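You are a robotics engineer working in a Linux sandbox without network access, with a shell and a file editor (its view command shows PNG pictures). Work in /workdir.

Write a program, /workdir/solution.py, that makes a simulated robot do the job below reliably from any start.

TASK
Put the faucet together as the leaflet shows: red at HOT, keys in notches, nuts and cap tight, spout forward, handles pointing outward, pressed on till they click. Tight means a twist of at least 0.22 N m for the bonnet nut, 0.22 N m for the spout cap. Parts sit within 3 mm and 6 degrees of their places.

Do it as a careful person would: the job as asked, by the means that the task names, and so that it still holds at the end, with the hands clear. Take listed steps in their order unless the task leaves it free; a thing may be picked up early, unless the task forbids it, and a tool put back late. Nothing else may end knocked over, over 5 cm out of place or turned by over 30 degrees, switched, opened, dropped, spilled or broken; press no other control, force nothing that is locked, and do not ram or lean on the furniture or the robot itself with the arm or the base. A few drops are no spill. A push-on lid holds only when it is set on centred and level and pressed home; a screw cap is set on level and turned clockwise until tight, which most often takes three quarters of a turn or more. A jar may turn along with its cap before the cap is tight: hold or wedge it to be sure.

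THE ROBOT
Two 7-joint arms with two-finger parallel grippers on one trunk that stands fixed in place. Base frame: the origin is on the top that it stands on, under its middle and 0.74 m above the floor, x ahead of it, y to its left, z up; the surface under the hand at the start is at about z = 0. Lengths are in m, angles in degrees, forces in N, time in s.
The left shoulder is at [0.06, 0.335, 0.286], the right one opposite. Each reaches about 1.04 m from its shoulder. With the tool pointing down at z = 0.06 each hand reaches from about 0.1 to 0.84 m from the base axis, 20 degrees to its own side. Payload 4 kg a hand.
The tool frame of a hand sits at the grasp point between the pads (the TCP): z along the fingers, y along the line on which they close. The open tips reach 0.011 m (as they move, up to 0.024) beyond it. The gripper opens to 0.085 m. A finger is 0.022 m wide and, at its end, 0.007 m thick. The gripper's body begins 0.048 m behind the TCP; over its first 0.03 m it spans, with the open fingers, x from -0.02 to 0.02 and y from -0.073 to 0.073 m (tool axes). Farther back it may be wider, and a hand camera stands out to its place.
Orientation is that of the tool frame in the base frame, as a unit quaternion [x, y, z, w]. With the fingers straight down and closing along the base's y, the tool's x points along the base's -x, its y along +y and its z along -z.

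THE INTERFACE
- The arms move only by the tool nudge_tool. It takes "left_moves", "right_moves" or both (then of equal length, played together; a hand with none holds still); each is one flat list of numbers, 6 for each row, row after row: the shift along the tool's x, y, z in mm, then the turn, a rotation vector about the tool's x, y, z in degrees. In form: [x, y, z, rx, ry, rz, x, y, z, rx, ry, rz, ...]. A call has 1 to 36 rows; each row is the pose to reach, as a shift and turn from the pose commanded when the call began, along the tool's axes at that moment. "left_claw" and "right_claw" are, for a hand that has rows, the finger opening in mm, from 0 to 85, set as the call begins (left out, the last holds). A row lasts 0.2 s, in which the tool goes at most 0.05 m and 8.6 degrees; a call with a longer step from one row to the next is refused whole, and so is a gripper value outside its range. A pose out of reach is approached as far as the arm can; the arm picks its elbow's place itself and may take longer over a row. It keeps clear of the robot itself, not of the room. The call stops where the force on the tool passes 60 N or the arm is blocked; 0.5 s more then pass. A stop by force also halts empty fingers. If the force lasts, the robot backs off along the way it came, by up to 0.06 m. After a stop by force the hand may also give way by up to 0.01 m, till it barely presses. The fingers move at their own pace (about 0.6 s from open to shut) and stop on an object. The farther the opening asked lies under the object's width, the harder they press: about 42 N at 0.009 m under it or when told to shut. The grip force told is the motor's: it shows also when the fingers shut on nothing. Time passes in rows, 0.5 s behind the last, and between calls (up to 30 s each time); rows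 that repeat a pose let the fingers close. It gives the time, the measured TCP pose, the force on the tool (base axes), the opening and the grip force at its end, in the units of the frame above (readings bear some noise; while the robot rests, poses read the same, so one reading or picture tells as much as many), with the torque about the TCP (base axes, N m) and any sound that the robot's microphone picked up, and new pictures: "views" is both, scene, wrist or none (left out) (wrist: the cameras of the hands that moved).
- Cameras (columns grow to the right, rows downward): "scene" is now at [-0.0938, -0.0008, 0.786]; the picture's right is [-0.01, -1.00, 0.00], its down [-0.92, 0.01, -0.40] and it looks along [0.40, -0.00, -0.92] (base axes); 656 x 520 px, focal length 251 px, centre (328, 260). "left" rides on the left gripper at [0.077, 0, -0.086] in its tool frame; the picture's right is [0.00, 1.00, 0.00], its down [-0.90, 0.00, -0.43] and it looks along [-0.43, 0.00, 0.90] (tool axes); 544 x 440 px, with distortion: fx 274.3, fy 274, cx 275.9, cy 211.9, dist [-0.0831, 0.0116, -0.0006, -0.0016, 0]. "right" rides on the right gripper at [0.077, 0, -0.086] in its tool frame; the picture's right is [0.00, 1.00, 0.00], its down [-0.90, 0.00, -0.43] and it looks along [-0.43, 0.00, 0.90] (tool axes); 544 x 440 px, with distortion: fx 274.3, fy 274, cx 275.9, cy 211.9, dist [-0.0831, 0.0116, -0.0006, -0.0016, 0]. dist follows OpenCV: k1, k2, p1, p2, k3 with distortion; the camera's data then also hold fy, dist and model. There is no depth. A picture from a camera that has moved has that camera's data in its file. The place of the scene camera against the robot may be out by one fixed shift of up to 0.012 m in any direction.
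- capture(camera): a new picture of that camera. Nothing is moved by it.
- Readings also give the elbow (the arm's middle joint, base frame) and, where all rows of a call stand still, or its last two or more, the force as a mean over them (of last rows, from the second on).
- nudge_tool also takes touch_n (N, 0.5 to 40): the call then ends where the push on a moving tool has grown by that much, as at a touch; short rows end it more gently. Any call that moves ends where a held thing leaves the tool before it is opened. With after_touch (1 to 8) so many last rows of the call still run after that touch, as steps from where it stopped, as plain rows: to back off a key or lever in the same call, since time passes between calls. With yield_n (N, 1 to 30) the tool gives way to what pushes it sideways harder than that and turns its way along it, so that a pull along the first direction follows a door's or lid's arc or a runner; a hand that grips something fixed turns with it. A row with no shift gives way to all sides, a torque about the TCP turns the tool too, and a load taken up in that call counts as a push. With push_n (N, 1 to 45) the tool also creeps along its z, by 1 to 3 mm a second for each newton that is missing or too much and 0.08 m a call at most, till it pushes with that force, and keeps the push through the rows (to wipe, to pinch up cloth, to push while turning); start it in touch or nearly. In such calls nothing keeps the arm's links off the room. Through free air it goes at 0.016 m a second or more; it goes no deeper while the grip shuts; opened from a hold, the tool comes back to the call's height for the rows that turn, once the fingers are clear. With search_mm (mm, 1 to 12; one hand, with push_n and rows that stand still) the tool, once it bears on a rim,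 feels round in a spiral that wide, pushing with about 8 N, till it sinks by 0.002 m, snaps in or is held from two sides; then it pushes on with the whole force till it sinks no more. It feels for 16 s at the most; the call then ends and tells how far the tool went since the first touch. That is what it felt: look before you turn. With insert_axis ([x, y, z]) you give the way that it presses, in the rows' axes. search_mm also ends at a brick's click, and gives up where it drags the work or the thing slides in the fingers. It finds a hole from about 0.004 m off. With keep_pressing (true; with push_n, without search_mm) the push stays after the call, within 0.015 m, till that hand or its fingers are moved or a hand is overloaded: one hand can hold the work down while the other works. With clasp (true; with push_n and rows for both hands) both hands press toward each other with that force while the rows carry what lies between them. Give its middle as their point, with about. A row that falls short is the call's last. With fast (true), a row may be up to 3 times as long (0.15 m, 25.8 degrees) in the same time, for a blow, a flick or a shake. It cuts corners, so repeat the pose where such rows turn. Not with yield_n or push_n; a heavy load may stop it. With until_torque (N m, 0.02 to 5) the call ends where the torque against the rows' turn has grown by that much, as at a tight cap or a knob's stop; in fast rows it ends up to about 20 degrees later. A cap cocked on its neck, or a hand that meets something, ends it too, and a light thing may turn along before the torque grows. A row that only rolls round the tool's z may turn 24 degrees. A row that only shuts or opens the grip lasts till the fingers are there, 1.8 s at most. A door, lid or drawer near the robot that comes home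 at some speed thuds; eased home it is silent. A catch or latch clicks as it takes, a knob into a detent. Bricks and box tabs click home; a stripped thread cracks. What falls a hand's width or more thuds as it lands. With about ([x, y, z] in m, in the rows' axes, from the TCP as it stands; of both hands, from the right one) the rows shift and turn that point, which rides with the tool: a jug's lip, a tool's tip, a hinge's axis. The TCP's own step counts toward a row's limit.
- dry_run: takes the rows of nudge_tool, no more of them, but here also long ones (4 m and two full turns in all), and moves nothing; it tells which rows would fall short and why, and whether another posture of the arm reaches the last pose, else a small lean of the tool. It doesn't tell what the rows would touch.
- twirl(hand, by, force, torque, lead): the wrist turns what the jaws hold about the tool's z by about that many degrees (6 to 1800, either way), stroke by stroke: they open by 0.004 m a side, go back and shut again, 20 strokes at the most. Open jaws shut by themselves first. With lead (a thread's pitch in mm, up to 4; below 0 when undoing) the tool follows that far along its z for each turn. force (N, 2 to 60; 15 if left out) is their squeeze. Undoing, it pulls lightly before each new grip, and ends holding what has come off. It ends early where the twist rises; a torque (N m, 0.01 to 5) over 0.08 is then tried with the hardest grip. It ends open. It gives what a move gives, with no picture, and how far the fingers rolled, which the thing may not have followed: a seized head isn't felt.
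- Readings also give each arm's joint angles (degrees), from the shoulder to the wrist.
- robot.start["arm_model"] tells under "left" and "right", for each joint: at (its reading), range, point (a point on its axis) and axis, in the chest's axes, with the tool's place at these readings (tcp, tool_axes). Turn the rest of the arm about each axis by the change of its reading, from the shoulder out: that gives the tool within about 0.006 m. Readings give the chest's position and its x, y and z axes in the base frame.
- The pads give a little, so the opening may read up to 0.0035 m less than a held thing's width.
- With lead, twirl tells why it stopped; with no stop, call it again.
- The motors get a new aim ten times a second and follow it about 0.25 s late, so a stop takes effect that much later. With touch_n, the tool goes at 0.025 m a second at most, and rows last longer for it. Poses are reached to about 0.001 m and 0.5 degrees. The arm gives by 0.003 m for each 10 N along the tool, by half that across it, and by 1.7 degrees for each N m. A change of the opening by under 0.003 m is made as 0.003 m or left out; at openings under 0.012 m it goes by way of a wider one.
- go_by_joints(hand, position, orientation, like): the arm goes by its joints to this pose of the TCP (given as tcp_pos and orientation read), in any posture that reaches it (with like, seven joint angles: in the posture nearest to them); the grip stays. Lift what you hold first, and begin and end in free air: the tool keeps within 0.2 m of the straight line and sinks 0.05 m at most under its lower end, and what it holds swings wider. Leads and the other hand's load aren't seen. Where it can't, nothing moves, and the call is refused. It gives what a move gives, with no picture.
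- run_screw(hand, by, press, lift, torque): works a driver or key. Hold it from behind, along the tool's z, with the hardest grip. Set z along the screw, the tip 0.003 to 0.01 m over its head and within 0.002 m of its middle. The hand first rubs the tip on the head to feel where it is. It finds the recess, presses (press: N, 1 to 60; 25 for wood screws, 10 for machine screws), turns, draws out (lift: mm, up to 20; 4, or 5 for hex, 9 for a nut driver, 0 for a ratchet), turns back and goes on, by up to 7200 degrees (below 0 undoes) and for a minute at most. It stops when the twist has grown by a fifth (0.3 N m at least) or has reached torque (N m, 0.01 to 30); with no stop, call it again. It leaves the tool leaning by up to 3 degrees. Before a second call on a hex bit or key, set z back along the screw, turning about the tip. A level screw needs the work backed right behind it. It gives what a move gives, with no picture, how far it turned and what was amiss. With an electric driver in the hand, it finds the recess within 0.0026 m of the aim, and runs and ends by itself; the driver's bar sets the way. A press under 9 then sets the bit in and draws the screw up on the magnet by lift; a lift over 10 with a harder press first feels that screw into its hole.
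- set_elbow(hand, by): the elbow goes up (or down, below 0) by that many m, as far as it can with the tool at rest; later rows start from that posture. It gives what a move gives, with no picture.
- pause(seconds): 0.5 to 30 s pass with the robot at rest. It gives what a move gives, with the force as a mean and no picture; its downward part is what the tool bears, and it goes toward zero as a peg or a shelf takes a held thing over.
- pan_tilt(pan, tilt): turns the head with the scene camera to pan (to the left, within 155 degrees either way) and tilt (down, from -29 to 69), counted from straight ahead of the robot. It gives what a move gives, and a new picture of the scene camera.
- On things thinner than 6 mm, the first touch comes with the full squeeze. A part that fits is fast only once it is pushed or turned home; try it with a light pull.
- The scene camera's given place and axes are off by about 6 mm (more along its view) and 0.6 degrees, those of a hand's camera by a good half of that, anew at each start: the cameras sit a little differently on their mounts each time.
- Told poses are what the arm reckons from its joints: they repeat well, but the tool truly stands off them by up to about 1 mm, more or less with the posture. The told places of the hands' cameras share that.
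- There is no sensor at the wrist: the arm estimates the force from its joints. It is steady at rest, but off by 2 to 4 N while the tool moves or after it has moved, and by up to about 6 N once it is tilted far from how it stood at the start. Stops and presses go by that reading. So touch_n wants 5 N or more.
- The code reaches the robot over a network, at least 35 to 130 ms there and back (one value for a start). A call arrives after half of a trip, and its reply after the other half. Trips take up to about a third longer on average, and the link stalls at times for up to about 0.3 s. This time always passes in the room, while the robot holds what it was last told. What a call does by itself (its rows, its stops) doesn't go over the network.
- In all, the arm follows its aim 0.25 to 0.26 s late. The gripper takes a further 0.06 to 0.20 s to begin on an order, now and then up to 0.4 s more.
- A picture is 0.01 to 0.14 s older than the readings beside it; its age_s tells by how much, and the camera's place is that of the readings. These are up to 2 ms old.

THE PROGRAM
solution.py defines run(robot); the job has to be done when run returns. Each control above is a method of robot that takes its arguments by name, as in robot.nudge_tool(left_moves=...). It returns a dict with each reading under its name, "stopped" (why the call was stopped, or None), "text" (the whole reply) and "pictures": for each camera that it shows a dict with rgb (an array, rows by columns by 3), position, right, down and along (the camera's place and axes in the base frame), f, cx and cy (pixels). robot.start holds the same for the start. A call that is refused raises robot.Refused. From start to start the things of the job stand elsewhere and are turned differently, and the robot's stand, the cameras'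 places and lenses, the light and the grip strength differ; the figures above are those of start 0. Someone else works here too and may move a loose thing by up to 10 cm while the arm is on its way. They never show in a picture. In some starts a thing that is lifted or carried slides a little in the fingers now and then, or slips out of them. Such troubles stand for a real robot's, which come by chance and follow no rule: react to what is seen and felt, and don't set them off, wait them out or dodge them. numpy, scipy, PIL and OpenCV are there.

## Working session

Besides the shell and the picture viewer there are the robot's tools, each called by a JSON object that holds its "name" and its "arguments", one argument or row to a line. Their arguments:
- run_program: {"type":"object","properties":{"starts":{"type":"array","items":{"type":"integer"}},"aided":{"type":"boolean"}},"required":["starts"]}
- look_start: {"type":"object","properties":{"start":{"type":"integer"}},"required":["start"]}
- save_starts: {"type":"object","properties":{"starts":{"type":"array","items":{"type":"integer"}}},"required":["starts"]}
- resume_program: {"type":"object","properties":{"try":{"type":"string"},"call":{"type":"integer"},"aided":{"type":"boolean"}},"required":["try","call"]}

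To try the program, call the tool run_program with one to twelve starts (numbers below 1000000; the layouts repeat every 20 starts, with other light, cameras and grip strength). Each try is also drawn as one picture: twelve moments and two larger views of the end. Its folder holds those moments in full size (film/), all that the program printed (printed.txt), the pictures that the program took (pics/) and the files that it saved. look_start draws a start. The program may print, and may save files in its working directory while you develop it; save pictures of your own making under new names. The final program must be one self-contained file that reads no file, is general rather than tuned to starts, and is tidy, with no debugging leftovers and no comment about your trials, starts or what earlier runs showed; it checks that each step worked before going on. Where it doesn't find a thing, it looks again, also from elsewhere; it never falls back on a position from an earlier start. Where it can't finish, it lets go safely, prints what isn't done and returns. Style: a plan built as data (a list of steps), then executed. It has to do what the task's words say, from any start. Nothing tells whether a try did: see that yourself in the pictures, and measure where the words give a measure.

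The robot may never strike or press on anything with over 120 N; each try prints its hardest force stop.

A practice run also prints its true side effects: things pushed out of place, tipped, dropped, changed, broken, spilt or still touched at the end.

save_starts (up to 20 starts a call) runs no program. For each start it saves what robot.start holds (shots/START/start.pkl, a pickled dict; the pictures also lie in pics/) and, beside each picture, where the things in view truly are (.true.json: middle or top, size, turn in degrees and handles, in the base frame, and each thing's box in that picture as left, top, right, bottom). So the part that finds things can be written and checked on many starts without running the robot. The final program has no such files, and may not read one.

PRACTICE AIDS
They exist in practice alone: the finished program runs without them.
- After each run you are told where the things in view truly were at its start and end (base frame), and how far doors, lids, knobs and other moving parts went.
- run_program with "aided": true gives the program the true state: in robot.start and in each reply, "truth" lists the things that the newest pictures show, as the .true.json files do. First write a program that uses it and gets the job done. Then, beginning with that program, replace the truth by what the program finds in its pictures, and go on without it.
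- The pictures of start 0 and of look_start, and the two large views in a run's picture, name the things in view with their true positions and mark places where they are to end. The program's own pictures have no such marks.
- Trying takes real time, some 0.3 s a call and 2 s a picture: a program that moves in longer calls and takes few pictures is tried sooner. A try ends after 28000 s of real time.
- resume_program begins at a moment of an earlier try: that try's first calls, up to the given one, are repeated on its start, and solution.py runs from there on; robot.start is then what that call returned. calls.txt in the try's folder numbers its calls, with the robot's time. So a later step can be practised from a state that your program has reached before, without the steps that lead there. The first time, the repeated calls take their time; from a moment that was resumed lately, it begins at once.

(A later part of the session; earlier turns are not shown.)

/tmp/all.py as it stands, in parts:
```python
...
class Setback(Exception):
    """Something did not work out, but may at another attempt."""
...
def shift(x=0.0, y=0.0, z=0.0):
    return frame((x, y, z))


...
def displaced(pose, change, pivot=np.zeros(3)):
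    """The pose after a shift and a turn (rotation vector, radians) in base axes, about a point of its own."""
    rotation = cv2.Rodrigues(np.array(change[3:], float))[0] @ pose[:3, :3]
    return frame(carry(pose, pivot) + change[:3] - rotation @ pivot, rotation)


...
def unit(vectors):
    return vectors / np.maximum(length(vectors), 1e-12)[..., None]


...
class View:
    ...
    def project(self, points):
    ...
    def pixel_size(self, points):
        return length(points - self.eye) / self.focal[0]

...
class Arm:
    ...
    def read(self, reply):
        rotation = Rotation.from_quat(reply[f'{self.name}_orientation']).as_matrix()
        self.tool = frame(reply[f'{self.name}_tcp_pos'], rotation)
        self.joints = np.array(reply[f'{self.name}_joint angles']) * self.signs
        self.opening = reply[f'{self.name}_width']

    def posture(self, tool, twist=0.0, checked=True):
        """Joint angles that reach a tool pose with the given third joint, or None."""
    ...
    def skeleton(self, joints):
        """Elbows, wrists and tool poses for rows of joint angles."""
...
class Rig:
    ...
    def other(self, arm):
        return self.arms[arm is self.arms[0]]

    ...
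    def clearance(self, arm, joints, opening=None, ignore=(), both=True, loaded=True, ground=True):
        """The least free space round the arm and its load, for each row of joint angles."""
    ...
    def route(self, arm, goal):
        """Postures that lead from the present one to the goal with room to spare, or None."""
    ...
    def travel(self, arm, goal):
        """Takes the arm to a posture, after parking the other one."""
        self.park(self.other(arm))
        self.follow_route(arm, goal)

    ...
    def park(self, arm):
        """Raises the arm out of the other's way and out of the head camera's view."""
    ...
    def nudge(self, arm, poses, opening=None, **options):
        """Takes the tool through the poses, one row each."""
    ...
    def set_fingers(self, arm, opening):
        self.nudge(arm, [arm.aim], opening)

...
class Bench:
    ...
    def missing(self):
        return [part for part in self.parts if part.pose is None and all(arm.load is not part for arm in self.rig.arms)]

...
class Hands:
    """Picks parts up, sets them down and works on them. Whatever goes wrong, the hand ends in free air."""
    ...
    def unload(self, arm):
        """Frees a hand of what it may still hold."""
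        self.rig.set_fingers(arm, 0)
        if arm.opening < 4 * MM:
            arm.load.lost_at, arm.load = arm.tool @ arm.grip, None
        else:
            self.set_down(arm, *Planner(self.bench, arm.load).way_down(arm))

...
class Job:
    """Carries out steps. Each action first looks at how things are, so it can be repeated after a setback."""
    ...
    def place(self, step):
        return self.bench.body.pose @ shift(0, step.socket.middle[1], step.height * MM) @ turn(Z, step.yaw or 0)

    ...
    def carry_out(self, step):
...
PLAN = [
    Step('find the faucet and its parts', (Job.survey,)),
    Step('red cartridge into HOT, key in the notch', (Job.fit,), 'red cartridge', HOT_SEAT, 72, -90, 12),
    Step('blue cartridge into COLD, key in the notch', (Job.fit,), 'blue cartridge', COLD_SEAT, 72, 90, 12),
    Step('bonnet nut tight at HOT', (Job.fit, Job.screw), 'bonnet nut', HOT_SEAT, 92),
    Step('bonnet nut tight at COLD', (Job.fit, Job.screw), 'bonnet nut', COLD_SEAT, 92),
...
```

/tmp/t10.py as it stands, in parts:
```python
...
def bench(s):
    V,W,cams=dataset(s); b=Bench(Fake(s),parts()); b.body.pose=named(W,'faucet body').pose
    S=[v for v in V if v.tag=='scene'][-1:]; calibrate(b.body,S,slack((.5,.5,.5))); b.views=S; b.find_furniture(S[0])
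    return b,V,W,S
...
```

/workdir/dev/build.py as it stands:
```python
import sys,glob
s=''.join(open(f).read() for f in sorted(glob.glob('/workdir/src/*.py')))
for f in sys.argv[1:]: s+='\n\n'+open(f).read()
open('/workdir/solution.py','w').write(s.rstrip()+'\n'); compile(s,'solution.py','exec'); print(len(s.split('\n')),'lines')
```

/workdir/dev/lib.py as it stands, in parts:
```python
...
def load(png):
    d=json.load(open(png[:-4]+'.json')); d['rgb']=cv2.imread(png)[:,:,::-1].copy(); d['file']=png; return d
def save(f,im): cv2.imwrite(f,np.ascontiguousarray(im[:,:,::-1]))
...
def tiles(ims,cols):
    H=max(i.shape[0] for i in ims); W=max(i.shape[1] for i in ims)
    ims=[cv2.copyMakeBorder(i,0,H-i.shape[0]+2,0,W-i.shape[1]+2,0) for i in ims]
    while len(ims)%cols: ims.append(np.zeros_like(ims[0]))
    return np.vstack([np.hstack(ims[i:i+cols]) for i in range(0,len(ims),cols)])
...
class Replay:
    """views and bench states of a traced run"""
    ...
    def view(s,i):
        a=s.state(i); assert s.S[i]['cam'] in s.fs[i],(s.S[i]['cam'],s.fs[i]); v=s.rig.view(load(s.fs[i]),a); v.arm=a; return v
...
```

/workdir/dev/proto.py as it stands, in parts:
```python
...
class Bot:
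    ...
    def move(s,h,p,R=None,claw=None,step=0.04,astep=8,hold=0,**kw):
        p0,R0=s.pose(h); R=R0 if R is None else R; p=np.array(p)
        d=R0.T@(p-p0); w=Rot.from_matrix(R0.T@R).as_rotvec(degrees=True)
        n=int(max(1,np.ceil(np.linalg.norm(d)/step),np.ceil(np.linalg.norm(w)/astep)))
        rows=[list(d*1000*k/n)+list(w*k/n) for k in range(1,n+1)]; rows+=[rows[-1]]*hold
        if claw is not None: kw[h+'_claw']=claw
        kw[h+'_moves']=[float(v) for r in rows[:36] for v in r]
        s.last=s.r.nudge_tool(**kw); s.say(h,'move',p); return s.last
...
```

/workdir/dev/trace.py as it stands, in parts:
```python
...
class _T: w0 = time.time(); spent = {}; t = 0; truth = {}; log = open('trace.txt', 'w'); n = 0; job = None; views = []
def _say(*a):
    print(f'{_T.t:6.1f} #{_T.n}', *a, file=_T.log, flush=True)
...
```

```bash
cd /workdir && cat > dev/drop2.py <<'EOF'
# ---- development only: drops the chrome parts again and again, to practise the recovery
_WALL = 4200
ATTEMPTS = 6
class _Done(Exception): pass
_count = [0]
def _drop_then_insert(h, move, socket):
    arm, rig = move.arm, h.rig
    _count[0] += 1
    if _count[0] % 2 == 0: raise _Done()
    rnd = np.random.default_rng(int(abs(arm.tool[:3, 3].sum()) * 1e6))
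    rig.park(rig.other(arm)); route = rig.route(arm, move.place.lifted)
    if route is None: raise _Done()
    path = np.vstack([np.linspace(a, b, 20) for a, b in zip(route, route[1:])])
    tools = arm.skeleton(path)[2]; goal = path[int(rnd.uniform(0.05, 0.8) * (len(path) - 1))]
    for _ in range(30):
        k = int(rnd.uniform(0.05, 0.8) * (len(path) - 1)); tool = tools[k]
        lean = np.radians(rnd.uniform(10, 50)) * unit(np.r_[rnd.normal(size=2), 0])
        joints = arm.posture(displaced(tool, np.r_[0, 0, rnd.uniform(0, 0.03), lean]), path[k][2])
        if joints is not None and abs(joints - path[k]).max() < 70 and rig.clearance(arm, joints[None], 0.085)[0] > 0.015:
            goal = joints; break
    rig.travel(arm, goal); rig.set_fingers(arm, min(0.085, arm.opening + 0.04)); rig.nudge(arm, [arm.aim] * 3)
    raise Setback(f'DROPPED {arm.load.name} from {arm.tool[:3, 3] * 1000}')
Hands.insert = _drop_then_insert
for _s in PLAN: _s.actions = tuple(a for a in _s.actions if a not in (Job.screw, Job.press, Job.aim))
def run(robot):
    job = Job(robot)
    job.carry_out(PLAN[0])
    for i in (10, 11, 3, 8, 7, 10, 11, 1, 5, 6, 2, 7, 10, 11):
        step = PLAN[i]; _count[0] = 0
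        try:
            if not job.carry_out(step):
                print('FAILED', step.words); _say('FAILED', step.words)
                job.carry_out(PLAN[-1])
                for p in job.bench.missing(): p.pose = shift(2, 2, 0); p.fitted = True; job.done[p] = None
        except _Done:
            _say('RECOVERED'); pickle.dump(_T.views, open('views.pkl', 'wb'))
            for arm in job.rig.arms:
                if arm.load:
                    try: job.hands.unload(arm)
                    except Setback: job.carry_out(PLAN[-1])
EOF
python3 dev/build.py dev/drop2.py dev/trace.py; awk 'length>120' src/*.py
```

```text
2331 lines
```

{"name": "run_program", "arguments": {
  "starts": [400,404,406,1,3,7,11,13,17],
  "aided": true
}}

```text
start 400: the program ran to its end; ended at 942 s after 129 calls; force stops 0; side effects: none; picture: runs/023_start400/film.png
truly, at the start (base frame, m): red cartridge middle [0.168, -0.235, 0.031], turned -60.0 degrees; blue cartridge middle [0.193, 0.121, 0.04], turned -6.0 degrees; bearing ring middle [0.17, -0.031, 0.013], turned 165.0 degrees; spout middle [0.261, 0.301, 0.032], turned 79.0 degrees; bonnet nut middle [0.377, 0.074, 0.021], turned -170.0 degrees; hot handle middle [0.366, 0.14, 0.026], turned 0.0 degrees; bonnet nut middle [0.323, 0.065, 0.021], turned 90.0 degrees; cold handle middle [0.1, 0.167, 0.013], turned -92.0 degrees; spout cap middle [0.262, 0.047, 0.026], turned -21.0 degrees; leaflet middle [0.544, 0.08, 0.133], turned -90.0 degrees; faucet body middle [0.35, -0.26, 0.071], turned -90.0 degrees; faucet parts board middle [0.285, 0.1, 0.031], turned -90.0 degrees
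truly, at the end (base frame, m): red cartridge middle [0.168, -0.235, 0.031], turned -60.0 degrees; blue cartridge middle [0.193, 0.121, 0.04], turned -6.0 degrees; diverter valve middle [0.085, -0.003, 0.02], turned 70.0 degrees; bearing ring middle [0.17, -0.031, 0.013], turned 165.0 degrees; spout middle [0.261, 0.301, 0.032], turned 79.0 degrees; bonnet nut middle [0.377, 0.074, 0.021], turned -170.0 degrees; hot handle middle [0.427, -0.029, 0.025], turned -50.0 degrees; bonnet nut middle [0.323, 0.065, 0.021], turned 90.0 degrees; cold handle middle [0.1, 0.167, 0.013], turned -92.0 degrees; spout cap middle [0.262, 0.047, 0.026], turned -21.0 degrees; faucet body middle [0.35, -0.26, 0.071], turned -90.0 degrees; faucet parts board middle [0.285, 0.1, 0.031], turned -90.0 degrees
red handle clicked on at HOT, outward: DROPPED red handle from [374.5 -62.2 180.9]
red handle clicked on at HOT, outward: the red handle is not where it was
out of test time

start 404: the program ran to its end; ended at 2092 s after 739 calls; force stops 0; side effects: faucet cap was dropped, not set down; faucet spout was dropped, not set down; faucet hot handle was dropped, not set down; faucet cold handle was dropped, not set down; picture: runs/023_start404/film.png
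truly, at the start (base frame, m): red cartridge middle [0.355, 0.063, 0.04], turned 82.0 degrees; blue cartridge middle [0.275, 0.337, 0.031], turned -54.0 degrees; diverter valve middle [0.384, 0.344, 0.02], turned -117.0 degrees; bearing ring middle [0.181, -0.004, 0.012], turned 83.0 degrees; spout middle [0.306, 0.265, 0.059], turned -90.0 degrees; bonnet nut middle [0.399, 0.115, 0.021], turned 90.0 degrees; hot handle middle [0.366, 0.19, 0.026], turned 0.0 degrees; bonnet nut middle [0.307, 0.129, 0.021], turned -138.0 degrees; cold handle middle [0.015, 0.14, 0.017], turned 64.0 degrees; spout cap middle [0.213, 0.084, 0.026], turned 19.0 degrees; leaflet middle [0.544, 0.13, 0.133], turned -90.0 degrees; faucet parts board middle [0.285, 0.15, 0.031], turned -90.0 degrees; faucet body middle [0.35, -0.21, 0.071], turned -90.0 degrees
truly, at the end (base frame, m): red cartridge middle [0.468, -0.15, 0.031], turned -150.0 degrees; blue cartridge middle [0.513, -0.191, 0.011], turned 147.0 degrees; diverter valve middle [0.229, -0.12, 0.02], turned -23.0 degrees; bearing ring middle [0.02, 0.274, 0.004], turned -50.0 degrees; spout middle [0.201, -0.239, 0.032], turned -150.0 degrees; bonnet nut middle [0.421, 0.125, 0.021], turned 87.0 degrees; hot handle middle [-0.039, -0.149, 0.017], turned 120.0 degrees; bonnet nut middle [0.202, -0.048, 0.012], turned -91.0 degrees; cold handle middle [0.529, -0.21, 0.017], turned 60.0 degrees; spout cap middle [0.11, -0.059, 0.017], turned 63.0 degrees; faucet body middle [0.35, -0.21, 0.071], turned -90.0 degrees; leaflet middle [0.55, 0.132, 0.133], turned -89.0 degrees; faucet parts board middle [0.286, 0.151, 0.031], turned -90.0 degrees
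red handle clicked on at HOT, outward: DROPPED red handle from [381.7  48.7 172. ]
blue handle clicked on at COLD, outward: DROPPED blue handle from [327.5 -43.6 199.2]
bonnet nut tight at HOT: DROPPED bonnet nut from [401.7 113.4 133.9]
spout cap tight: DROPPED spout cap from [317.3 -25.7 163.5]
spout over the post: DROPPED spout from [365.3 -75.4 246.7]
red handle clicked on at HOT, outward: DROPPED red handle from [ 227.1 -120.5   92.2]
blue handle clicked on at COLD, outward: DROPPED blue handle from [ 485.1 -264.1  126.1]
red cartridge into HOT, key in the notch: DROPPED red cartridge from [ 351.1 -111.4  235.4]
diverter into the post: DROPPED diverter from [394.9 344.1 183.6]
bearing ring over the post: DROPPED bearing ring from [182.8 -16.1 166.6]
blue cartridge into COLD, key in the notch: DROPPED blue cartridge from [ 444.7 -206.   263.7]
out of test time

start 406: the program ran to its end; ended at 1518 s after 402 calls; force stops 0; side effects: none; picture: runs/023_start406/film.png
truly, at the start (base frame, m): red cartridge middle [0.521, 0.329, 0.031], turned -127.0 degrees; blue cartridge middle [0.456, 0.029, 0.04], turned -179.0 degrees; diverter valve middle [0.344, 0.27, 0.029], turned 32.0 degrees; bearing ring middle [0.145, 0.096, 0.004], turned 16.0 degrees; spout middle [0.496, 0.211, 0.059], turned -137.0 degrees; bonnet nut middle [0.361, 0.031, 0.021], turned 38.0 degrees; hot handle middle [0.483, 0.116, 0.026], turned -47.0 degrees; bonnet nut middle [0.398, 0.096, 0.021], turned 43.0 degrees; cold handle middle [0.389, 0.216, 0.026], turned -47.0 degrees; spout cap middle [0.278, 0.098, 0.026], turned -31.0 degrees; leaflet middle [0.582, -0.045, 0.133], turned -135.0 degrees; faucet parts board middle [0.398, 0.148, 0.031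], turned -137.0 degrees; faucet body middle [0.205, -0.149, 0.071], turned -135.0 degrees
truly, at the end (base frame, m): red cartridge middle [0.521, 0.329, 0.031], turned -127.0 degrees; blue cartridge middle [0.456, 0.029, 0.04], turned -179.0 degrees; diverter valve middle [0.303, 0.384, 0.007], turned -54.0 degrees; bearing ring middle [0.145, 0.096, 0.004], turned 16.0 degrees; spout middle [0.448, 0.231, 0.026], turned 172.0 degrees; bonnet nut middle [0.231, 0.029, 0.012], turned 94.0 degrees; hot handle middle [0.151, 0.004, 0.017], turned -159.0 degrees; bonnet nut middle [0.398, 0.097, 0.021], turned 43.0 degrees; cold handle middle [0.321, -0.271, 0.017], turned 90.0 degrees; spout cap middle [0.351, -0.181, 0.017], turned -52.0 degrees; faucet parts board middle [0.398, 0.148, 0.031], turned -137.0 degrees; leaflet middle [0.582, -0.045, 0.133], turned -135.0 degrees
red handle clicked on at HOT, outward: DROPPED red handle from [400.2  47.2 183.2]
red handle clicked on at HOT, outward: the red handle is not in sight
blue handle clicked on at COLD, outward: DROPPED blue handle from [ 290.9 -103.8  180.4]
bonnet nut tight at HOT: DROPPED bonnet nut from [357.7  29.  120.1]
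spout cap tight: DROPPED spout cap from [283.3  91.8 158.4]
spout over the post: DROPPED spout from [435.7 181.2 189.8]
red handle clicked on at HOT, outward: the red handle did not come along
out of test time

start 1: the program ran to its end; ended at 1816 s after 617 calls; force stops 0; side effects: faucet spout was dropped, not set down; faucet cap was dropped, not set down; faucet hot handle was dropped, not set down; faucet cold handle was dropped, not set down; picture: runs/023_start1/film.png
truly, at the start (base frame, m): red cartridge middle [0.095, 0.091, 0.031], turned 138.0 degrees; blue cartridge middle [0.365, 0.044, 0.04], turned -34.0 degrees; diverter valve middle [0.29, -0.069, 0.02], turned 49.0 degrees; bearing ring middle [0.138, -0.067, 0.004], turned -114.0 degrees; spout middle [0.315, 0.365, 0.016], turned 180.0 degrees; bonnet nut middle [0.421, 0.05, 0.021], turned -148.0 degrees; hot handle middle [0.416, 0.19, 0.026], turned 0.0 degrees; bonnet nut middle [0.373, 0.115, 0.021], turned 90.0 degrees; cold handle middle [0.248, 0.227, 0.026], turned -176.0 degrees; spout cap middle [0.297, 0.115, 0.026], turned 90.0 degrees; faucet body middle [0.4, -0.21, 0.071], turned -90.0 degrees; leaflet middle [0.599, 0.156, 0.133], turned -91.0 degrees; faucet parts board middle [0.335, 0.15, 0.031], turned -90.0 degrees
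truly, at the end (base frame, m): red cartridge middle [0.095, 0.091, 0.031], turned 138.0 degrees; blue cartridge middle [0.365, 0.044, 0.04], turned -34.0 degrees; diverter valve middle [0.29, -0.069, 0.02], turned 49.0 degrees; bearing ring middle [0.138, -0.067, 0.004], turned -114.0 degrees; spout middle [0.231, -0.359, 0.032], turned 150.0 degrees; bonnet nut middle [0.229, -0.06, 0.012], turned -33.0 degrees; hot handle middle [0.23, -0.179, 0.017], turned -120.0 degrees; bonnet nut middle [0.373, 0.115, 0.021], turned 90.0 degrees; cold handle middle [0.626, -0.154, 0.013], turned 171.0 degrees; spout cap middle [0.109, 0.0, 0.017], turned 112.0 degrees; faucet parts board middle [0.335, 0.15, 0.031], turned -90.0 degrees; leaflet middle [0.6, 0.156, 0.133], turned -91.0 degrees
red handle clicked on at HOT, outward: DROPPED red handle from [433.6  62.8 166.5]
blue handle clicked on at COLD, outward: DROPPED blue handle from [483.  -35.3 198.4]
bonnet nut tight at HOT: DROPPED bonnet nut from [423.5  23.7 145.3]
spout cap tight: DROPPED spout cap from [382.1 -19.1 221.9]
spout over the post: DROPPED spout from [ 331.  -214.6  295.8]
red handle clicked on at HOT, outward: DROPPED red handle from [ 346.  -125.9  172.5]
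blue handle clicked on at COLD, outward: DROPPED blue handle from [ 557.5 -164.6  106.7]
out of test time

start 3: the program ran to its end; ended at 1954 s after 659 calls; force stops 0; side effects: faucet cap was dropped, not set down; faucet cold handle was dropped, not set down; faucet cold nut was dropped, not set down; faucet hot handle was dropped, not set down; picture: runs/023_start3/film.png
truly, at the start (base frame, m): red cartridge middle [0.222, 0.103, 0.04], turned 105.0 degrees; blue cartridge middle [0.426, 0.021, 0.019], turned 176.0 degrees; diverter valve middle [0.294, 0.136, 0.029], turned -65.0 degrees; bearing ring middle [0.131, 0.105, 0.004], turned -32.0 degrees; spout middle [0.34, 0.396, 0.036], turned 30.0 degrees; bonnet nut middle [0.436, 0.178, 0.021], turned 56.0 degrees; hot handle middle [0.431, 0.252, 0.026], turned -23.0 degrees; bonnet nut middle [0.348, 0.145, 0.021], turned -73.0 degrees; cold handle middle [0.28, 0.24, 0.026], turned 0.0 degrees; spout cap middle [0.226, 0.161, 0.026], turned 102.0 degrees; faucet body middle [0.4, -0.16, 0.071], turned -90.0 degrees; leaflet middle [0.594, 0.18, 0.133], turned -90.0 degrees; faucet parts board middle [0.335, 0.2, 0.031], turned -90.0 degrees
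truly, at the end (base frame, m): red cartridge middle [0.232, -0.062, 0.031], turned -30.0 degrees; blue cartridge middle [0.427, 0.021, 0.018], turned 177.0 degrees; diverter valve middle [0.294, 0.136, 0.029], turned -65.0 degrees; bearing ring middle [0.131, 0.105, 0.004], turned -32.0 degrees; spout middle [0.11, -0.123, 0.032], turned 88.0 degrees; bonnet nut middle [0.436, 0.178, 0.021], turned 56.0 degrees; hot handle middle [0.231, -0.241, 0.017], turned 150.0 degrees; bonnet nut middle [0.29, 0.0, 0.012], turned -41.0 degrees; cold handle middle [0.489, -0.211, 0.016], turned 89.0 degrees; spout cap middle [0.152, 0.0, 0.017], turned -1.0 degrees; faucet parts board middle [0.335, 0.201, 0.031], turned -90.0 degrees; faucet body middle [0.4, -0.16, 0.071], turned -90.0 degrees; leaflet middle [0.594, 0.18, 0.133], turned -90.0 degrees
red handle clicked on at HOT, outward: DROPPED red handle from [431.6  52.6 199.5]
blue handle clicked on at COLD, outward: DROPPED blue handle from [ 401.6 -290.6  262.3]
blue handle clicked on at COLD, outward: the right arm was stopped: stopped (right hand): the held thing left the tool; the commanded pose is now the measured one
bonnet nut tight at HOT: DROPPED bonnet nut from [376.8  82.1 155.3]
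spout cap tight: DROPPED spout cap from [228.  166.2 165.3]
spout over the post: DROPPED spout from [334.3 413.1  90.2]
red handle clicked on at HOT, outward: DROPPED red handle from [229.1 -57.7 150.8]
blue handle clicked on at COLD, outward: the fingers missed the blue handle
blue handle clicked on at COLD, outward: DROPPED blue handle from [ 485.8 -229.   176.8]
blue handle clicked on at COLD, outward: the right arm was stopped: stopped (right hand): the held thing left the tool; the commanded pose is now the measured one
blue handle clicked on at COLD, outward: no hand can get at the blue handle
blue handle clicked on at COLD, outward: no hand can get at the blue handle
blue handle clicked on at COLD, outward: no hand can get at the blue handle
FAILED blue handle clicked on at COLD, outward
red cartridge into HOT, key in the notch: DROPPED red cartridge from [223.2 101.9 161.4]
out of test time

start 7: the program ran to its end; ended at 1769 s after 581 calls; force stops 0; side effects: faucet cap was dropped, not set down; faucet cold handle was dropped, not set down; faucet hot handle was dropped, not set down; faucet spout was dropped, not set down; picture: runs/023_start7/film.png
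truly, at the start (base frame, m): red cartridge middle [0.082, 0.155, 0.031], turned 150.0 degrees; blue cartridge middle [0.274, 0.025, 0.031], turned -159.0 degrees; diverter valve middle [0.295, -0.023, 0.02], turned -154.0 degrees; bearing ring middle [0.158, 0.057, 0.004], turned -92.0 degrees; spout middle [0.331, 0.446, 0.037], turned -130.0 degrees; bonnet nut middle [0.434, 0.238, 0.021], turned 33.0 degrees; hot handle middle [0.408, 0.306, 0.026], turned 9.0 degrees; bonnet nut middle [0.372, 0.188, 0.021], turned -9.0 degrees; cold handle middle [0.274, 0.292, 0.026], turned 0.0 degrees; spout cap middle [0.216, 0.213, 0.026], turned 65.0 degrees; faucet body middle [0.4, -0.11, 0.071], turned -90.0 degrees; leaflet middle [0.594, 0.23, 0.133], turned -90.0 degrees; faucet parts board middle [0.329, 0.252, 0.031], turned -90.0 degrees
truly, at the end (base frame, m): red cartridge middle [0.082, 0.155, 0.031], turned 150.0 degrees; blue cartridge middle [0.274, 0.025, 0.031], turned -159.0 degrees; diverter valve middle [0.295, -0.023, 0.02], turned -154.0 degrees; bearing ring middle [0.155, 0.08, 0.004], turned -128.0 degrees; spout middle [0.259, -0.179, 0.032], turned 150.0 degrees; bonnet nut middle [0.135, -0.044, 0.012], turned 177.0 degrees; hot handle middle [0.201, -0.12, 0.017], turned 150.0 degrees; bonnet nut middle [0.079, -0.239, 0.012], turned -71.0 degrees; cold handle middle [0.561, -0.09, 0.017], turned 120.0 degrees; spout cap middle [0.29, -0.33, 0.017], turned 120.0 degrees; faucet body middle [0.4, -0.11, 0.071], turned -90.0 degrees
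red handle clicked on at HOT, outward: the red handle has moved
red handle clicked on at HOT, outward: DROPPED red handle from [416.2 159.9 178.2]
blue handle clicked on at COLD, outward: DROPPED blue handle from [390.8 166.  180.6]
bonnet nut tight at HOT: DROPPED bonnet nut from [399.8  -9.4 235.8]
spout cap tight: DROPPED spout cap from [392.9 -35.7 242.6]
spout over the post: DROPPED spout from [232.8  47.6 398. ]
red handle clicked on at HOT, outward: DROPPED red handle from [201.7 -88.8 129.4]
blue handle clicked on at COLD, outward: DROPPED blue handle from [ 487.7 -174.3  177.9]
out of test time

start 11: the program ran to its end; ended at 1960 s after 613 calls; force stops 0; side effects: faucet cold handle is still touched; faucet hot nut was dropped, not set down; faucet spout was dropped, not set down; faucet cold handle was dropped, not set down; faucet cap was dropped, not set down; picture: runs/023_start11/film.png
truly, at the start (base frame, m): red cartridge middle [0.309, 0.242, 0.04], turned 155.0 degrees; blue cartridge middle [0.411, 0.416, 0.031], turned 12.0 degrees; diverter valve middle [0.475, 0.028, 0.02], turned -146.0 degrees; bearing ring middle [0.213, 0.084, 0.013], turned -101.0 degrees; spout middle [0.356, 0.315, 0.059], turned -90.0 degrees; bonnet nut middle [0.389, 0.084, 0.021], turned -95.0 degrees; hot handle middle [0.387, 0.247, 0.026], turned 0.0 degrees; bonnet nut middle [0.373, 0.165, 0.021], turned 90.0 degrees; cold handle middle [0.237, 0.259, 0.026], turned -180.0 degrees; spout cap middle [0.242, 0.166, 0.026], turned 57.0 degrees; faucet body middle [0.4, -0.16, 0.071], turned -90.0 degrees; leaflet middle [0.594, 0.18, 0.133], turned -90.0 degrees; faucet parts board middle [0.335, 0.2, 0.031], turned -90.0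 degrees
truly, at the end (base frame, m): red cartridge middle [0.309, 0.242, 0.04], turned 155.0 degrees; blue cartridge middle [0.411, 0.416, 0.031], turned 12.0 degrees; diverter valve middle [0.475, 0.028, 0.02], turned -146.0 degrees; bearing ring middle [0.213, 0.084, 0.013], turned -101.0 degrees; spout middle [0.23, -0.211, 0.032], turned -30.0 degrees; bonnet nut middle [0.14, 0.001, 0.012], turned 158.0 degrees; hot handle middle [0.26, -0.03, 0.017], turned -90.0 degrees; bonnet nut middle [0.373, 0.165, 0.021], turned 90.0 degrees; cold handle middle [0.26, -0.39, 0.024], turned 2.0 degrees; spout cap middle [0.56, -0.121, 0.017], turned 153.0 degrees; faucet body middle [0.4, -0.16, 0.071], turned -90.0 degrees
red handle clicked on at HOT, outward: DROPPED red handle from [418.7  78.5 161. ]
red handle clicked on at HOT, outward: the red handle is not where it was
blue handle clicked on at COLD, outward: DROPPED blue handle from [239.7 264.6 164.6]
bonnet nut tight at HOT: DROPPED bonnet nut from [398.3  38.8 138.1]
spout cap tight: DROPPED spout cap from [ 400.1 -160.3  263.8]
spout over the post: DROPPED spout from [ 262.6 -197.9  225. ]
red handle clicked on at HOT, outward: DROPPED red handle from [284.2 -59.2 156.5]
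blue handle clicked on at COLD, outward: DROPPED blue handle from [ 401.8 -290.4  237.9]
out of test time

start 13: the program ran to its end; ended at 2077 s after 733 calls; force stops 0; side effects: faucet cap was dropped, not set down; faucet cold handle was dropped, not set down; faucet hot handle was dropped, not set down; picture: runs/023_start13/film.png
truly, at the start (base frame, m): red cartridge middle [0.64, 0.582, 0.031], turned 103.0 degrees; blue cartridge middle [0.322, 0.252, 0.031], turned 12.0 degrees; diverter valve middle [0.267, 0.545, 0.02], turned 118.0 degrees; bearing ring middle [0.461, 0.57, 0.009], turned -164.0 degrees; spout middle [0.652, 0.501, 0.059], turned -135.0 degrees; bonnet nut middle [0.544, 0.292, 0.021], turned 160.0 degrees; hot handle middle [0.641, 0.406, 0.026], turned -45.0 degrees; bonnet nut middle [0.557, 0.383, 0.021], turned 45.0 degrees; cold handle middle [0.545, 0.502, 0.026], turned -45.0 degrees; spout cap middle [0.504, 0.437, 0.026], turned 45.0 degrees; faucet body middle [0.347, 0.134, 0.071], turned -135.0 degrees; faucet parts board middle [0.555, 0.435, 0.031], turned -135.0 degrees; leaflet middle [0.737, 0.249, 0.133], turned -135.0 degrees
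truly, at the end (base frame, m): red cartridge middle [0.167, -0.032, 0.031], turned -142.0 degrees; blue cartridge middle [0.321, 0.249, 0.031], turned -4.0 degrees; diverter valve middle [0.351, -0.031, 0.007], turned -30.0 degrees; bearing ring middle [0.461, 0.57, 0.009], turned -164.0 degrees; spout middle [0.108, 0.148, 0.032], turned -60.0 degrees; bonnet nut middle [0.469, -0.011, 0.012], turned 173.0 degrees; hot handle middle [0.508, 0.167, 0.013], turned 65.0 degrees; bonnet nut middle [0.519, 0.088, 0.012], turned -34.0 degrees; cold handle middle [0.32, -0.12, 0.017], turned -150.0 degrees; spout cap middle [0.406, 0.03, 0.017], turned -65.0 degrees; faucet body middle [0.347, 0.134, 0.071], turned -135.0 degrees
red handle clicked on at HOT, outward: DROPPED red handle from [539.3 282.8 173.2]
red handle clicked on at HOT, outward: the fingers missed the red handle
red handle clicked on at HOT, outward: the fingers missed the red handle
red handle clicked on at HOT, outward: the fingers missed the red handle
red handle clicked on at HOT, outward: the fingers missed the red handle
red handle clicked on at HOT, outward: the red handle is not where it was
FAILED red handle clicked on at HOT, outward
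blue handle clicked on at COLD, outward: DROPPED blue handle from [549.9 432.8 108.8]
bonnet nut tight at HOT: DROPPED bonnet nut from [440.8  30.2 139.6]
spout cap tight: DROPPED spout cap from [362.3 143.6 257. ]
spout over the post: DROPPED spout from [658.3 458.7 134.7]
red handle clicked on at HOT, outward: the red handle is not in sight
red handle clicked on at HOT, outward: the red handle is not in sight
red handle clicked on at HOT, outward: the red handle is not in sight
red handle clicked on at HOT, outward: the red handle is not in sight
red handle clicked on at HOT, outward: the red handle is not in sight
red handle clicked on at HOT, outward: the red handle is not in sight
FAILED red handle clicked on at HOT, outward
blue handle clicked on at COLD, outward: DROPPED blue handle from [303.4 -12.1 167.1]
red cartridge into HOT, key in the notch: DROPPED red cartridge from [529.9 283.9 192.8]
diverter into the post: DROPPED diverter from [397.5 248.7 242.5]
out of test time

start 17: the program ran to its end; ended at 1894 s after 621 calls; force stops 0; side effects: none; picture: runs/023_start17/film.png
truly, at the start (base frame, m): red cartridge middle [0.115, 0.098, 0.031], turned 134.0 degrees; blue cartridge middle [0.349, -0.069, 0.031], turned -49.0 degrees; diverter valve middle [0.195, -0.012, 0.029], turned -144.0 degrees; bearing ring middle [0.249, -0.124, 0.004], turned -38.0 degrees; spout middle [0.356, 0.215, 0.059], turned -90.0 degrees; bonnet nut middle [0.411, -0.02, 0.021], turned 58.0 degrees; hot handle middle [0.416, 0.14, 0.026], turned 0.0 degrees; bonnet nut middle [0.334, -0.001, 0.021], turned -61.0 degrees; cold handle middle [0.28, 0.14, 0.026], turned 0.0 degrees; spout cap middle [0.225, 0.08, 0.026], turned 20.0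 degrees; leaflet middle [0.601, 0.128, 0.133], turned -90.0 degrees; faucet body middle [0.4, -0.26, 0.071], turned -90.0 degrees; faucet parts board middle [0.335, 0.1, 0.031], turned -90.0 degrees
truly, at the end (base frame, m): red cartridge middle [0.109, -0.001, 0.031], turned -121.0 degrees; blue cartridge middle [0.349, -0.069, 0.031], turned -49.0 degrees; diverter valve middle [0.53, -0.267, 0.007], turned -113.0 degrees; bearing ring middle [0.249, -0.124, 0.004], turned -38.0 degrees; spout middle [0.021, -0.149, 0.032], turned 120.0 degrees; bonnet nut middle [0.14, -0.12, 0.012], turned -33.0 degrees; hot handle middle [0.229, -0.361, 0.017], turned 90.0 degrees; bonnet nut middle [0.334, -0.001, 0.021], turned -61.0 degrees; cold handle middle [0.524, -0.114, 0.016], turned -37.0 degrees; spout cap middle [0.289, -0.209, 0.017], turned 127.0 degrees; faucet body middle [0.4, -0.26, 0.071], turned -90.0 degrees; leaflet middle [0.601, 0.128, 0.133], turned -90.0 degrees; faucet parts board middle [0.335, 0.1, 0.031], turned -90.0 degrees
red handle clicked on at HOT, outward: DROPPED red handle from [425.8  97.5 124.9]
blue handle clicked on at COLD, outward: DROPPED blue handle from [ 467.9 -178.5  272.3]
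blue handle clicked on at COLD, outward: no hand can get at the blue handle
blue handle clicked on at COLD, outward: no hand can get at the blue handle
blue handle clicked on at COLD, outward: no hand can get at the blue handle
blue handle clicked on at COLD, outward: no hand can get at the blue handle
blue handle clicked on at COLD, outward: no hand can get at the blue handle
FAILED blue handle clicked on at COLD, outward
bonnet nut tight at HOT: DROPPED bonnet nut from [412.2 -26.9 158. ]
spout cap tight: DROPPED spout cap from [ 384.4 -101.   207.5]
spout over the post: DROPPED spout from [376.6 215.  142.3]
red handle clicked on at HOT, outward: DROPPED red handle from [ 301.7 -225.2  143.9]
blue handle clicked on at COLD, outward: no hand can get at the blue handle
blue handle clicked on at COLD, outward: no hand can get at the blue handle
blue handle clicked on at COLD, outward: no hand can get at the blue handle
blue handle clicked on at COLD, outward: no hand can get at the blue handle
blue handle clicked on at COLD, outward: no hand can get at the blue handle
blue handle clicked on at COLD, outward: no hand can get at the blue handle
FAILED blue handle clicked on at COLD, outward
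red cartridge into HOT, key in the notch: DROPPED red cartridge from [303.3  -7.2 193.4]
diverter into the post: DROPPED diverter from [ 392.3 -207.3  273.6]
out of test time
```

```bash
cd /workdir
f(){ grep -v "socket\| grip v\|lowered" runs/023_start$1/trace.txt | grep -m1 -A$3 "$2" | cut -c1-170; }; echo == 400; f 400 "DROPPED" 45; echo == 13; f 13 "DROPPED" 50
```

```text
== 400
 273.1 #54 SETBACK DROPPED red handle from [374.5 -62.2 180.9]
 305.1 #67     rummage red handle v24 v23 v22 [441.2 -36.3  15. ] 0.61 err[ 37.6 -38.5  -7.5] tilt 163/160 yaw 136.9
 336.5 #71     rummage red handle v23 v24 v26 [479.8 -27.6  80. ] 0.53 err[ 26.4   2.1 -10.5] tilt 163/160 yaw 60.0
 371.2 #75     rummage red handle v28 v27 v26 [ 336.4 -264.1  135. ] 0.38 err[ -83.8 -256.3   53.9] tilt 170/160 yaw -129.5
 371.2 #75     rummage red handle v28 v27 v21 [ 278.  -253.5   15. ] 0.29 err[-113.  -163.2   53.7] tilt 109/160 yaw 154.9
 371.2 #75     rummage red handle v24 v26 v25 [344.5 -89.   15. ] 0.43 err[ -55.8 -126.8   87.5] tilt 102/160 yaw 49.5
 371.2 #75     rummage red handle v23 v24 v26 [355.  -57.5  15. ] 0.22 err[-80.9 -77.9  66.6] tilt 31/160 yaw -76.2
 408.8 #79     rummage red handle v29 v30 v24 [428.5 -33.   24. ] 0.56 err[ 31.4   0.1 -10.7] tilt 164/160 yaw 70.4
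 408.8 #79     rummage red handle v28 v27 v30 [ 302.5 -362.    67. ] 0.35 err[-103.6 -298.3   77.1] tilt 144/160 yaw 161.8
 408.8 #79     rummage red handle v25 v21 [435.5 114.   15. ] 0.41 err[ 31.  131.3  29. ] tilt 103/160 yaw 141.1
 441.1 #81     rummage red handle v29 v23 v30 [ 418. -208.   15.] 0.44 err[ -40.9 -144.8   67.3] tilt 91/160 yaw -18.6
 441.1 #81     rummage red handle v22 v21 v25 [152.  -22.5  24. ] 0.36 err[-264.9   21.5  -14.5] tilt 51/160 yaw 2.6
 441.1 #81     rummage red handle v23 v25 v30 [ 449.5 -232.5   15. ] 0.28 err[  -8.1 -162.5   35.9] tilt 155/160 yaw -85.6
 475.0 #83     rummage red handle v32 v22 v21 [155.5 -22.5  24. ] 0.25 err[-273.9  -13.2    9.1] tilt 124/160 yaw -153.1
 475.0 #83     rummage red handle v30 v21 v28 [ 350.7 -159.5  109.8] 0.40 err[ -64.8 -147.4   64.6] tilt 94/160 yaw 137.1
 475.0 #83     rummage red handle v27 v28 [ 393.5 -386.5   67. ] 0.33 err[ -63.4 -325.9   73.1] tilt 64/160 yaw -65.6
 510.5 #85     rummage red handle v33 v28 v27 [ 299. -362.   67.] 0.41 err[-117.5 -317.6   64. ] tilt 89/160 yaw -44.8
 510.5 #85     rummage red handle v33 v28 v27 [ 281.5 -225.5   15. ] 0.42 err[-115.3 -156.1   47.1] tilt 80/160 yaw 145.1
 510.5 #85     rummage red handle v33 v28 v27 [ 274.5 -274.5   15. ] 0.39 err[-117.5 -273.2   47.2] tilt 87/160 yaw 117.1
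 542.7 #87     rummage red handle v29 v23 v30 [ 414.5 -138.    15. ] 0.32 err[ -48.6 -119.7   71.8] tilt 83/160 yaw 114.0
 542.7 #87     rummage red handle v33 v32 v22 [  92.5 -106.5   15. ] 0.25 err[-376.4  -46.7    7.7] tilt 110/160 yaw 72.3
 542.7 #87     rummage red handle v33 v32 v22 [  75.  -141.5   15. ] 0.19 err[-382.6  -90.5    1.3] tilt 80/160 yaw 112.6
 576.1 #89     rummage red handle v31 v25 v35 [435.5 128.   15. ] 0.48 err[ 20.4 164.5  -3.4] tilt 98/160 yaw -11.3
 576.1 #89     rummage red handle v22 v33 v21 [194. -19.  24.] 0.33 err[-259.2   25.3   -6.3] tilt 50/160 yaw -38.3
 576.1 #89     rummage red handle v34 v27 [  89. -271.   15.] 0.26 err[-340.8 -281.5  -13. ] tilt 57/160 yaw 24.4
 607.6 #91     rummage red handle v30 v29 v24 [260.5 -54.   15. ] 0.31 err[-197.6   -3.     8.5] tilt 98/160 yaw -113.3
 607.6 #91     rummage red handle v31 v36 v25 [435.5 180.5  15. ] 0.40 err[ 10.1 229.9  14.3] tilt 95/160 yaw 159.2
 607.6 #91     rummage red handle v31 v36 [435.5 233.   15. ] 0.37 err[  8.4 219.5  10.1] tilt 71/160 yaw 156.8
 648.5 #93     rummage red handle v29 v23 v37 [ 418. -159.   15.] 0.45 err[ -40.3 -111.6   60.1] tilt 101/160 yaw 124.7
 648.5 #93     rummage red handle v37 v35 v33 [ 446.  -232.5   15. ] 0.39 err[ -28.8 -175.7  -11.7] tilt 101/160 yaw -51.6
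 648.5 #93     rummage red handle v29 v23 v37 [ 491.5 -197.5   15. ] 0.17 err[  26.5 -197.4   12.7] tilt 128/160 yaw -71.7
 680.9 #95     rummage red handle v33 v28 v38 [ 295.5 -162.5   67. ] 0.53 err[ -89.2 -183.2   54.4] tilt 106/160 yaw 137.9
 680.9 #95   found; missing [] v38 cpu 1122
 717.0 #99     rummage red handle v40 v39 [ 337.8 -212.2   79.4] 0.39 err[-101.  -146.8  106.6] tilt 68/160 yaw 153.3
 745.3 #103     rummage red handle v42 v41 v40 v39 [ 337.8 -212.2   79.4] 0.47 err[ -88.4 -144.1   39.6] tilt 101/160 yaw 123.6
 745.3 #103 SETBACK the red handle is not where it was
 801.0 #114     rummage red handle v47 v46 v44 [440.4 -36.9  15. ] 0.54 err[ 35.2 -42.3  -6. ] tilt 163/160 yaw 156.0
 830.0 #118     rummage red handle v46 v47 v48 [479.8 -27.6  80. ] 0.54 err[31.8  1.4 -9. ] tilt 168/160 yaw 54.7
 867.5 #122     rummage red handle v44 v50 v51 [ 336.4 -264.1  135. ] 0.41 err[ -71.6 -249.5   98.4] tilt 82/160 yaw -109.2
 867.5 #122     rummage red handle v51 v44 v50 [ 278.  -253.5   15. ] 0.48 err[-119.7 -200.5   25.3] tilt 95/160 yaw 141.5
 867.5 #122     rummage red handle v51 v45 v47 [ 278. -173.   15.] 0.32 err[-106.4 -147.    64.3] tilt 69/160 yaw 132.5
 867.5 #122     rummage red handle v47 v45 v49 [337.5 -96.   15. ] 0.40 err[-71.2 -92.2  94.5] tilt 92/160 yaw -125.6
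 905.1 #126     rummage red handle v52 v53 v47 [428.5 -33.   24. ] 0.55 err[ 31.1   0.2 -10.9] tilt 165/160 yaw 73.2
 905.1 #126     rummage red handle v51 v50 v44 [ 302.5 -358.5   67. ] 0.41 err[ -96.1 -327.1   87.5] tilt 57/160 yaw 154.0
 905.1 #126     rummage red handle v52 v53 v51 [ 278. -173.   15.] 0.43 err[-124.8 -157.8   53.3] tilt 76/160 yaw -51.6
 942.3 #129     rummage red handle v54 v51 v50 [ 299.  -358.5   67. ] 0.44 err[ -92.3 -306.3   66.8] tilt 86/160 yaw -31.1
== 13
 125.6 #40 SETBACK DROPPED red handle from [539.3 282.8 173.2]
 152.3 #52   found; missing [] v18 cpu 97
 176.5 #56   inspect red handle v19 v20 0.33 at [548.6 251.1   9.9] tilt 7  err[ 26.  -37.1   1.4] tilt 7/3 yaw -112.2
 176.5 #56   move left final cost 6.7 lean 7>0 open 37
 186.0 #59   confirm v21 0.52 err[ 26.5 -37.1   1.5] tilt 7/3 yaw -112.2
 194.2 #64 SETBACK the fingers missed the red handle
 212.4 #72   found; missing [] v24 cpu 113
 226.8 #76     rummage red handle v26 v25 [571.5 239.9  29.5] 0.46 err[ 14.3 -49.6  -2. ] tilt 0/3 yaw -146.0
 253.4 #80   inspect red handle v25 v26 v27 v28 0.34 at [546.6 250.2   9.1] tilt 3  err[ 25.2 -37.1  -0.5] tilt 3/3 yaw -111.3
 253.4 #80   move left final cost 9.3 lean 23>20 open 37
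 266.2 #84   confirm v29 0.53 err[ 24.9 -36.7  -0.4] tilt 3/3 yaw -111.3
 274.3 #89 SETBACK the fingers missed the red handle
 294.4 #97   found; missing [] v32 cpu 155
 314.0 #101     rummage red handle v34 v33 [569.9 240.3  27.6] 0.49 err[  6.7 -52.6  -1.4] tilt 0/3 yaw -164.0
 340.9 #105   inspect red handle v33 v34 v35 v36 0.31 at [548.2 250.6  10. ] tilt 6  err[ 26.  -36.8   1.4] tilt 6/3 yaw -111.2
 340.9 #105   move left final cost 10.3 lean 15>20 open 37
 353.0 #108   confirm v37 0.46 err[ 26.3 -36.9   1.5] tilt 6/3 yaw -111.2
 361.1 #113 SETBACK the fingers missed the red handle
 379.8 #121   found; missing [] v40 cpu 193
 396.3 #125     rummage red handle v42 v41 [571.3 240.1  29.5] 0.47 err[ 15.8 -48.4  -1.4] tilt 0/3 yaw -141.8
 419.6 #129   inspect red handle v41 v42 v43 v44 0.33 at [544.7 249.7   9.2] tilt 0  err[ 24.5 -37.   -1.5] tilt 0/3 yaw -110.3
 419.6 #129   move left final cost 14.0 lean 20>20 open 37
 433.4 #132   confirm v45 0.45 err[ 25.3 -37.2  -1.4] tilt 0/3 yaw -110.3
 441.5 #137 SETBACK the fingers missed the red handle
 460.2 #145   found; missing [] v48 cpu 231
 476.8 #149     rummage red handle v50 v49 [570.3 239.8  26.6] 0.46 err[ 14.9 -49.   -1.5] tilt 0/3 yaw -144.6
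 506.7 #153     rummage red handle v52 v51 v50 v49 [570.3 239.8  26.6] 0.48 err[ 22.4 -41.4  -1.5] tilt 0/3 yaw -121.1
 506.7 #153   inspect red handle v49 v50 v51 v52 0.32 at [544.8 249.8   9.2] tilt 0  err[ 24.2 -37.9  -1.5] tilt 0/3 yaw -112.7
 506.7 #153   move NONE
 538.4 #157     rummage bonnet nut v54 v53 [545.1 293.3  21. ] 0.48 err[3.2 4.  8. ] tilt 90/0
 551.1 #161     rummage bonnet nut v56 v55 v54 v53 [545.1 293.3  21. ] 0.49 err[-2.9  0.9 -0.3] tilt 87/0
 551.1 #161   inspect bonnet nut v53 v54 v55 v56 0.53 at [544.6 292.8   9. ] tilt 0  err[ 0.6  0.8 -0. ] tilt 0/0
 571.9 #164   confirm v57 0.52 err[ 0.3  0.9 -0. ] tilt 0/0
 577.5 #167   closed 39.1/38.5
 598.8 #180     rummage red handle v60 v59 [569.2 239.1  26.5] 0.32 err[89.1 41.9  3.5] tilt 80/102 yaw -176.6
 621.9 #184     rummage red handle v62 v61 v60 v59 [569.2 239.1  26.5] 0.40 err[94.5 45.2 52.6] tilt 78/102 yaw 5.7
 621.9 #184 SETBACK the red handle is not where it was
 621.9 #184 FAILED red handle clicked on at HOT, outward
 621.9 #184 HANDS CLEAR [wall 1542 cpu 335 rss 355]
 649.0 #185 BLUE HANDLE CLICKED ON AT COLD, OUTWARD [wall 1564 cpu 335 rss 355]
 656.0 #189   inspect blue handle v63 v64 0.67 at [563.9 483.2   9.1] tilt 0  err[0.2 0.1 0.3] tilt 0/0 yaw -0.1
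 656.0 #189   move left final cost 4.9 lean 0>0 open 37
 668.6 #192   confirm v65 0.67 err[ 0.6 -0.   0.3] tilt 0/0 yaw -0.2
 673.9 #195   closed 13.1/12.7
 681.1 #200 SETBACK DROPPED blue handle from [549.9 432.8 108.8]
 710.1 #212   found; missing [] v70 cpu 358
 730.4 #216   inspect blue handle v71 v72 0.65 at [550.5 419.6   8.8] tilt 0  err[ 1.1 -0.3  0. ] tilt 0/0 yaw 0.7
 730.4 #216   move left final cost 5.6 lean 0>0 open 37
 735.4 #219   confirm v73 0.75 err[ 0.9 -0.5  0. ] tilt 0/0 yaw 0.6
 740.6 #222   closed 12.7/12.7
 743.0 #223 RECOVERED
```

```bash
cd /workdir && cat > /tmp/t84.py <<'EOF'
exec(open('/workdir/dev/lib.py').read())
ims=[]
def crop(v,c,half=0.075,size=380):
    uv=v.project(np.array(c)); w=2*half/v.pixel_size(np.array(c)); s=size/w
    M=np.array([[s,0,size/2-s*uv[0]],[0,s,size/2-s*uv[1]]]); return np.clip(cv2.warpAffine(v.rgb,M,(size,size),flags=cv2.INTER_CUBIC)*1.3,0,255).astype(np.uint8)
for run,ids,name in (('023_start400',(23,24,26,29),'hot handle'),('023_start13',(19,20,25,27),'hot handle')):
    R=Replay(run)
    for i in ids:
        v=R.view(i); t=R.S[i]['truth'].get(name) or R.S[ids[0]]['truth'][name]; 
        im=crop(v,t[0]['centre'],.1); cv2.putText(im,str(i),(5,20),0,.7,(255,255,0),2); ims.append(im)
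    print(t[0])
for run in ('023_start3','023_start17'):
    R=Replay(run); L=open(R.d+'/trace.txt').read().split('\n'); k=[n for n,l in enumerate(L) if 'no hand can' in l][0]
    print('\n'.join(l[:160] for l in L[k-5:k+1]))
    import re
    l=[l for l in L[:k] if 'inspect blue handle' in l][-1]
    for i in [int(x) for x in re.findall(r'v(\d+)',l)][:2]:
        v=R.view(i); t=R.S[i]['truth']['cold handle']
        im=crop(v,t[0]['centre'],.12); cv2.putText(im,str(i),(5,20),0,.7,(255,255,0),2); ims.append(im)
save('/tmp/o.png',tiles(ims,4))
EOF
python3 /tmp/t84.py
```

```text
{'name': 'hot handle', 'centre': [0.427, -0.029, 0.025], 'size': [0.09, 0.036, 0.034], 'yaw': -50.0, 'tilt': 160, 'foot_top_z': [-0.001, 0.051]}
{'name': 'hot handle', 'centre': [0.545, 0.277, 0.028], 'size': [0.09, 0.036, 0.034], 'yaw': -91.0, 'tilt': 3, 'foot_top_z': [0.009, 0.048]}
1643.8 #551     go_by_joints stopped (right hand): the held thing left the tool; the commanded pose  
1643.8 #551 SETBACK the right arm was stopped: stopped (right hand): the held thing left the tool; the commanded pose is now the measured one
1670.8 #563   found; missing [] v144 cpu 689
1696.8 #568   inspect blue handle v145 v146 0.64 at [ 489.6 -183.7   34.6] tilt 177  err[-0.2  1.6 -0. ] tilt 177/178 yaw 179.2
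1696.8 #568   move NONE
1696.8 #568 SETBACK no hand can get at the blue handle
 362.4 #122   confirm v37 0.72 err[ 2.  -1.2  0.3] tilt 0/0 yaw -0.5
 367.9 #125   closed 12.9/12.7
 375.8 #130   grip v38 0.49 z 30.0 moved [-0.6  0.3 -0.3  0.  -0.6  0. ] err[ 1.5 -2.3  0.1] tilt 1/0 yaw -0.3
 405.5 #142   inspect blue handle v39 v40 0.58 at [ 545.  -130.5   34.7] tilt 177  err[-0.1 -1.9  0.1] tilt 177/178 yaw -177.6
 405.5 #142   move NONE
 405.5 #142 SETBACK no hand can get at the blue handle
```

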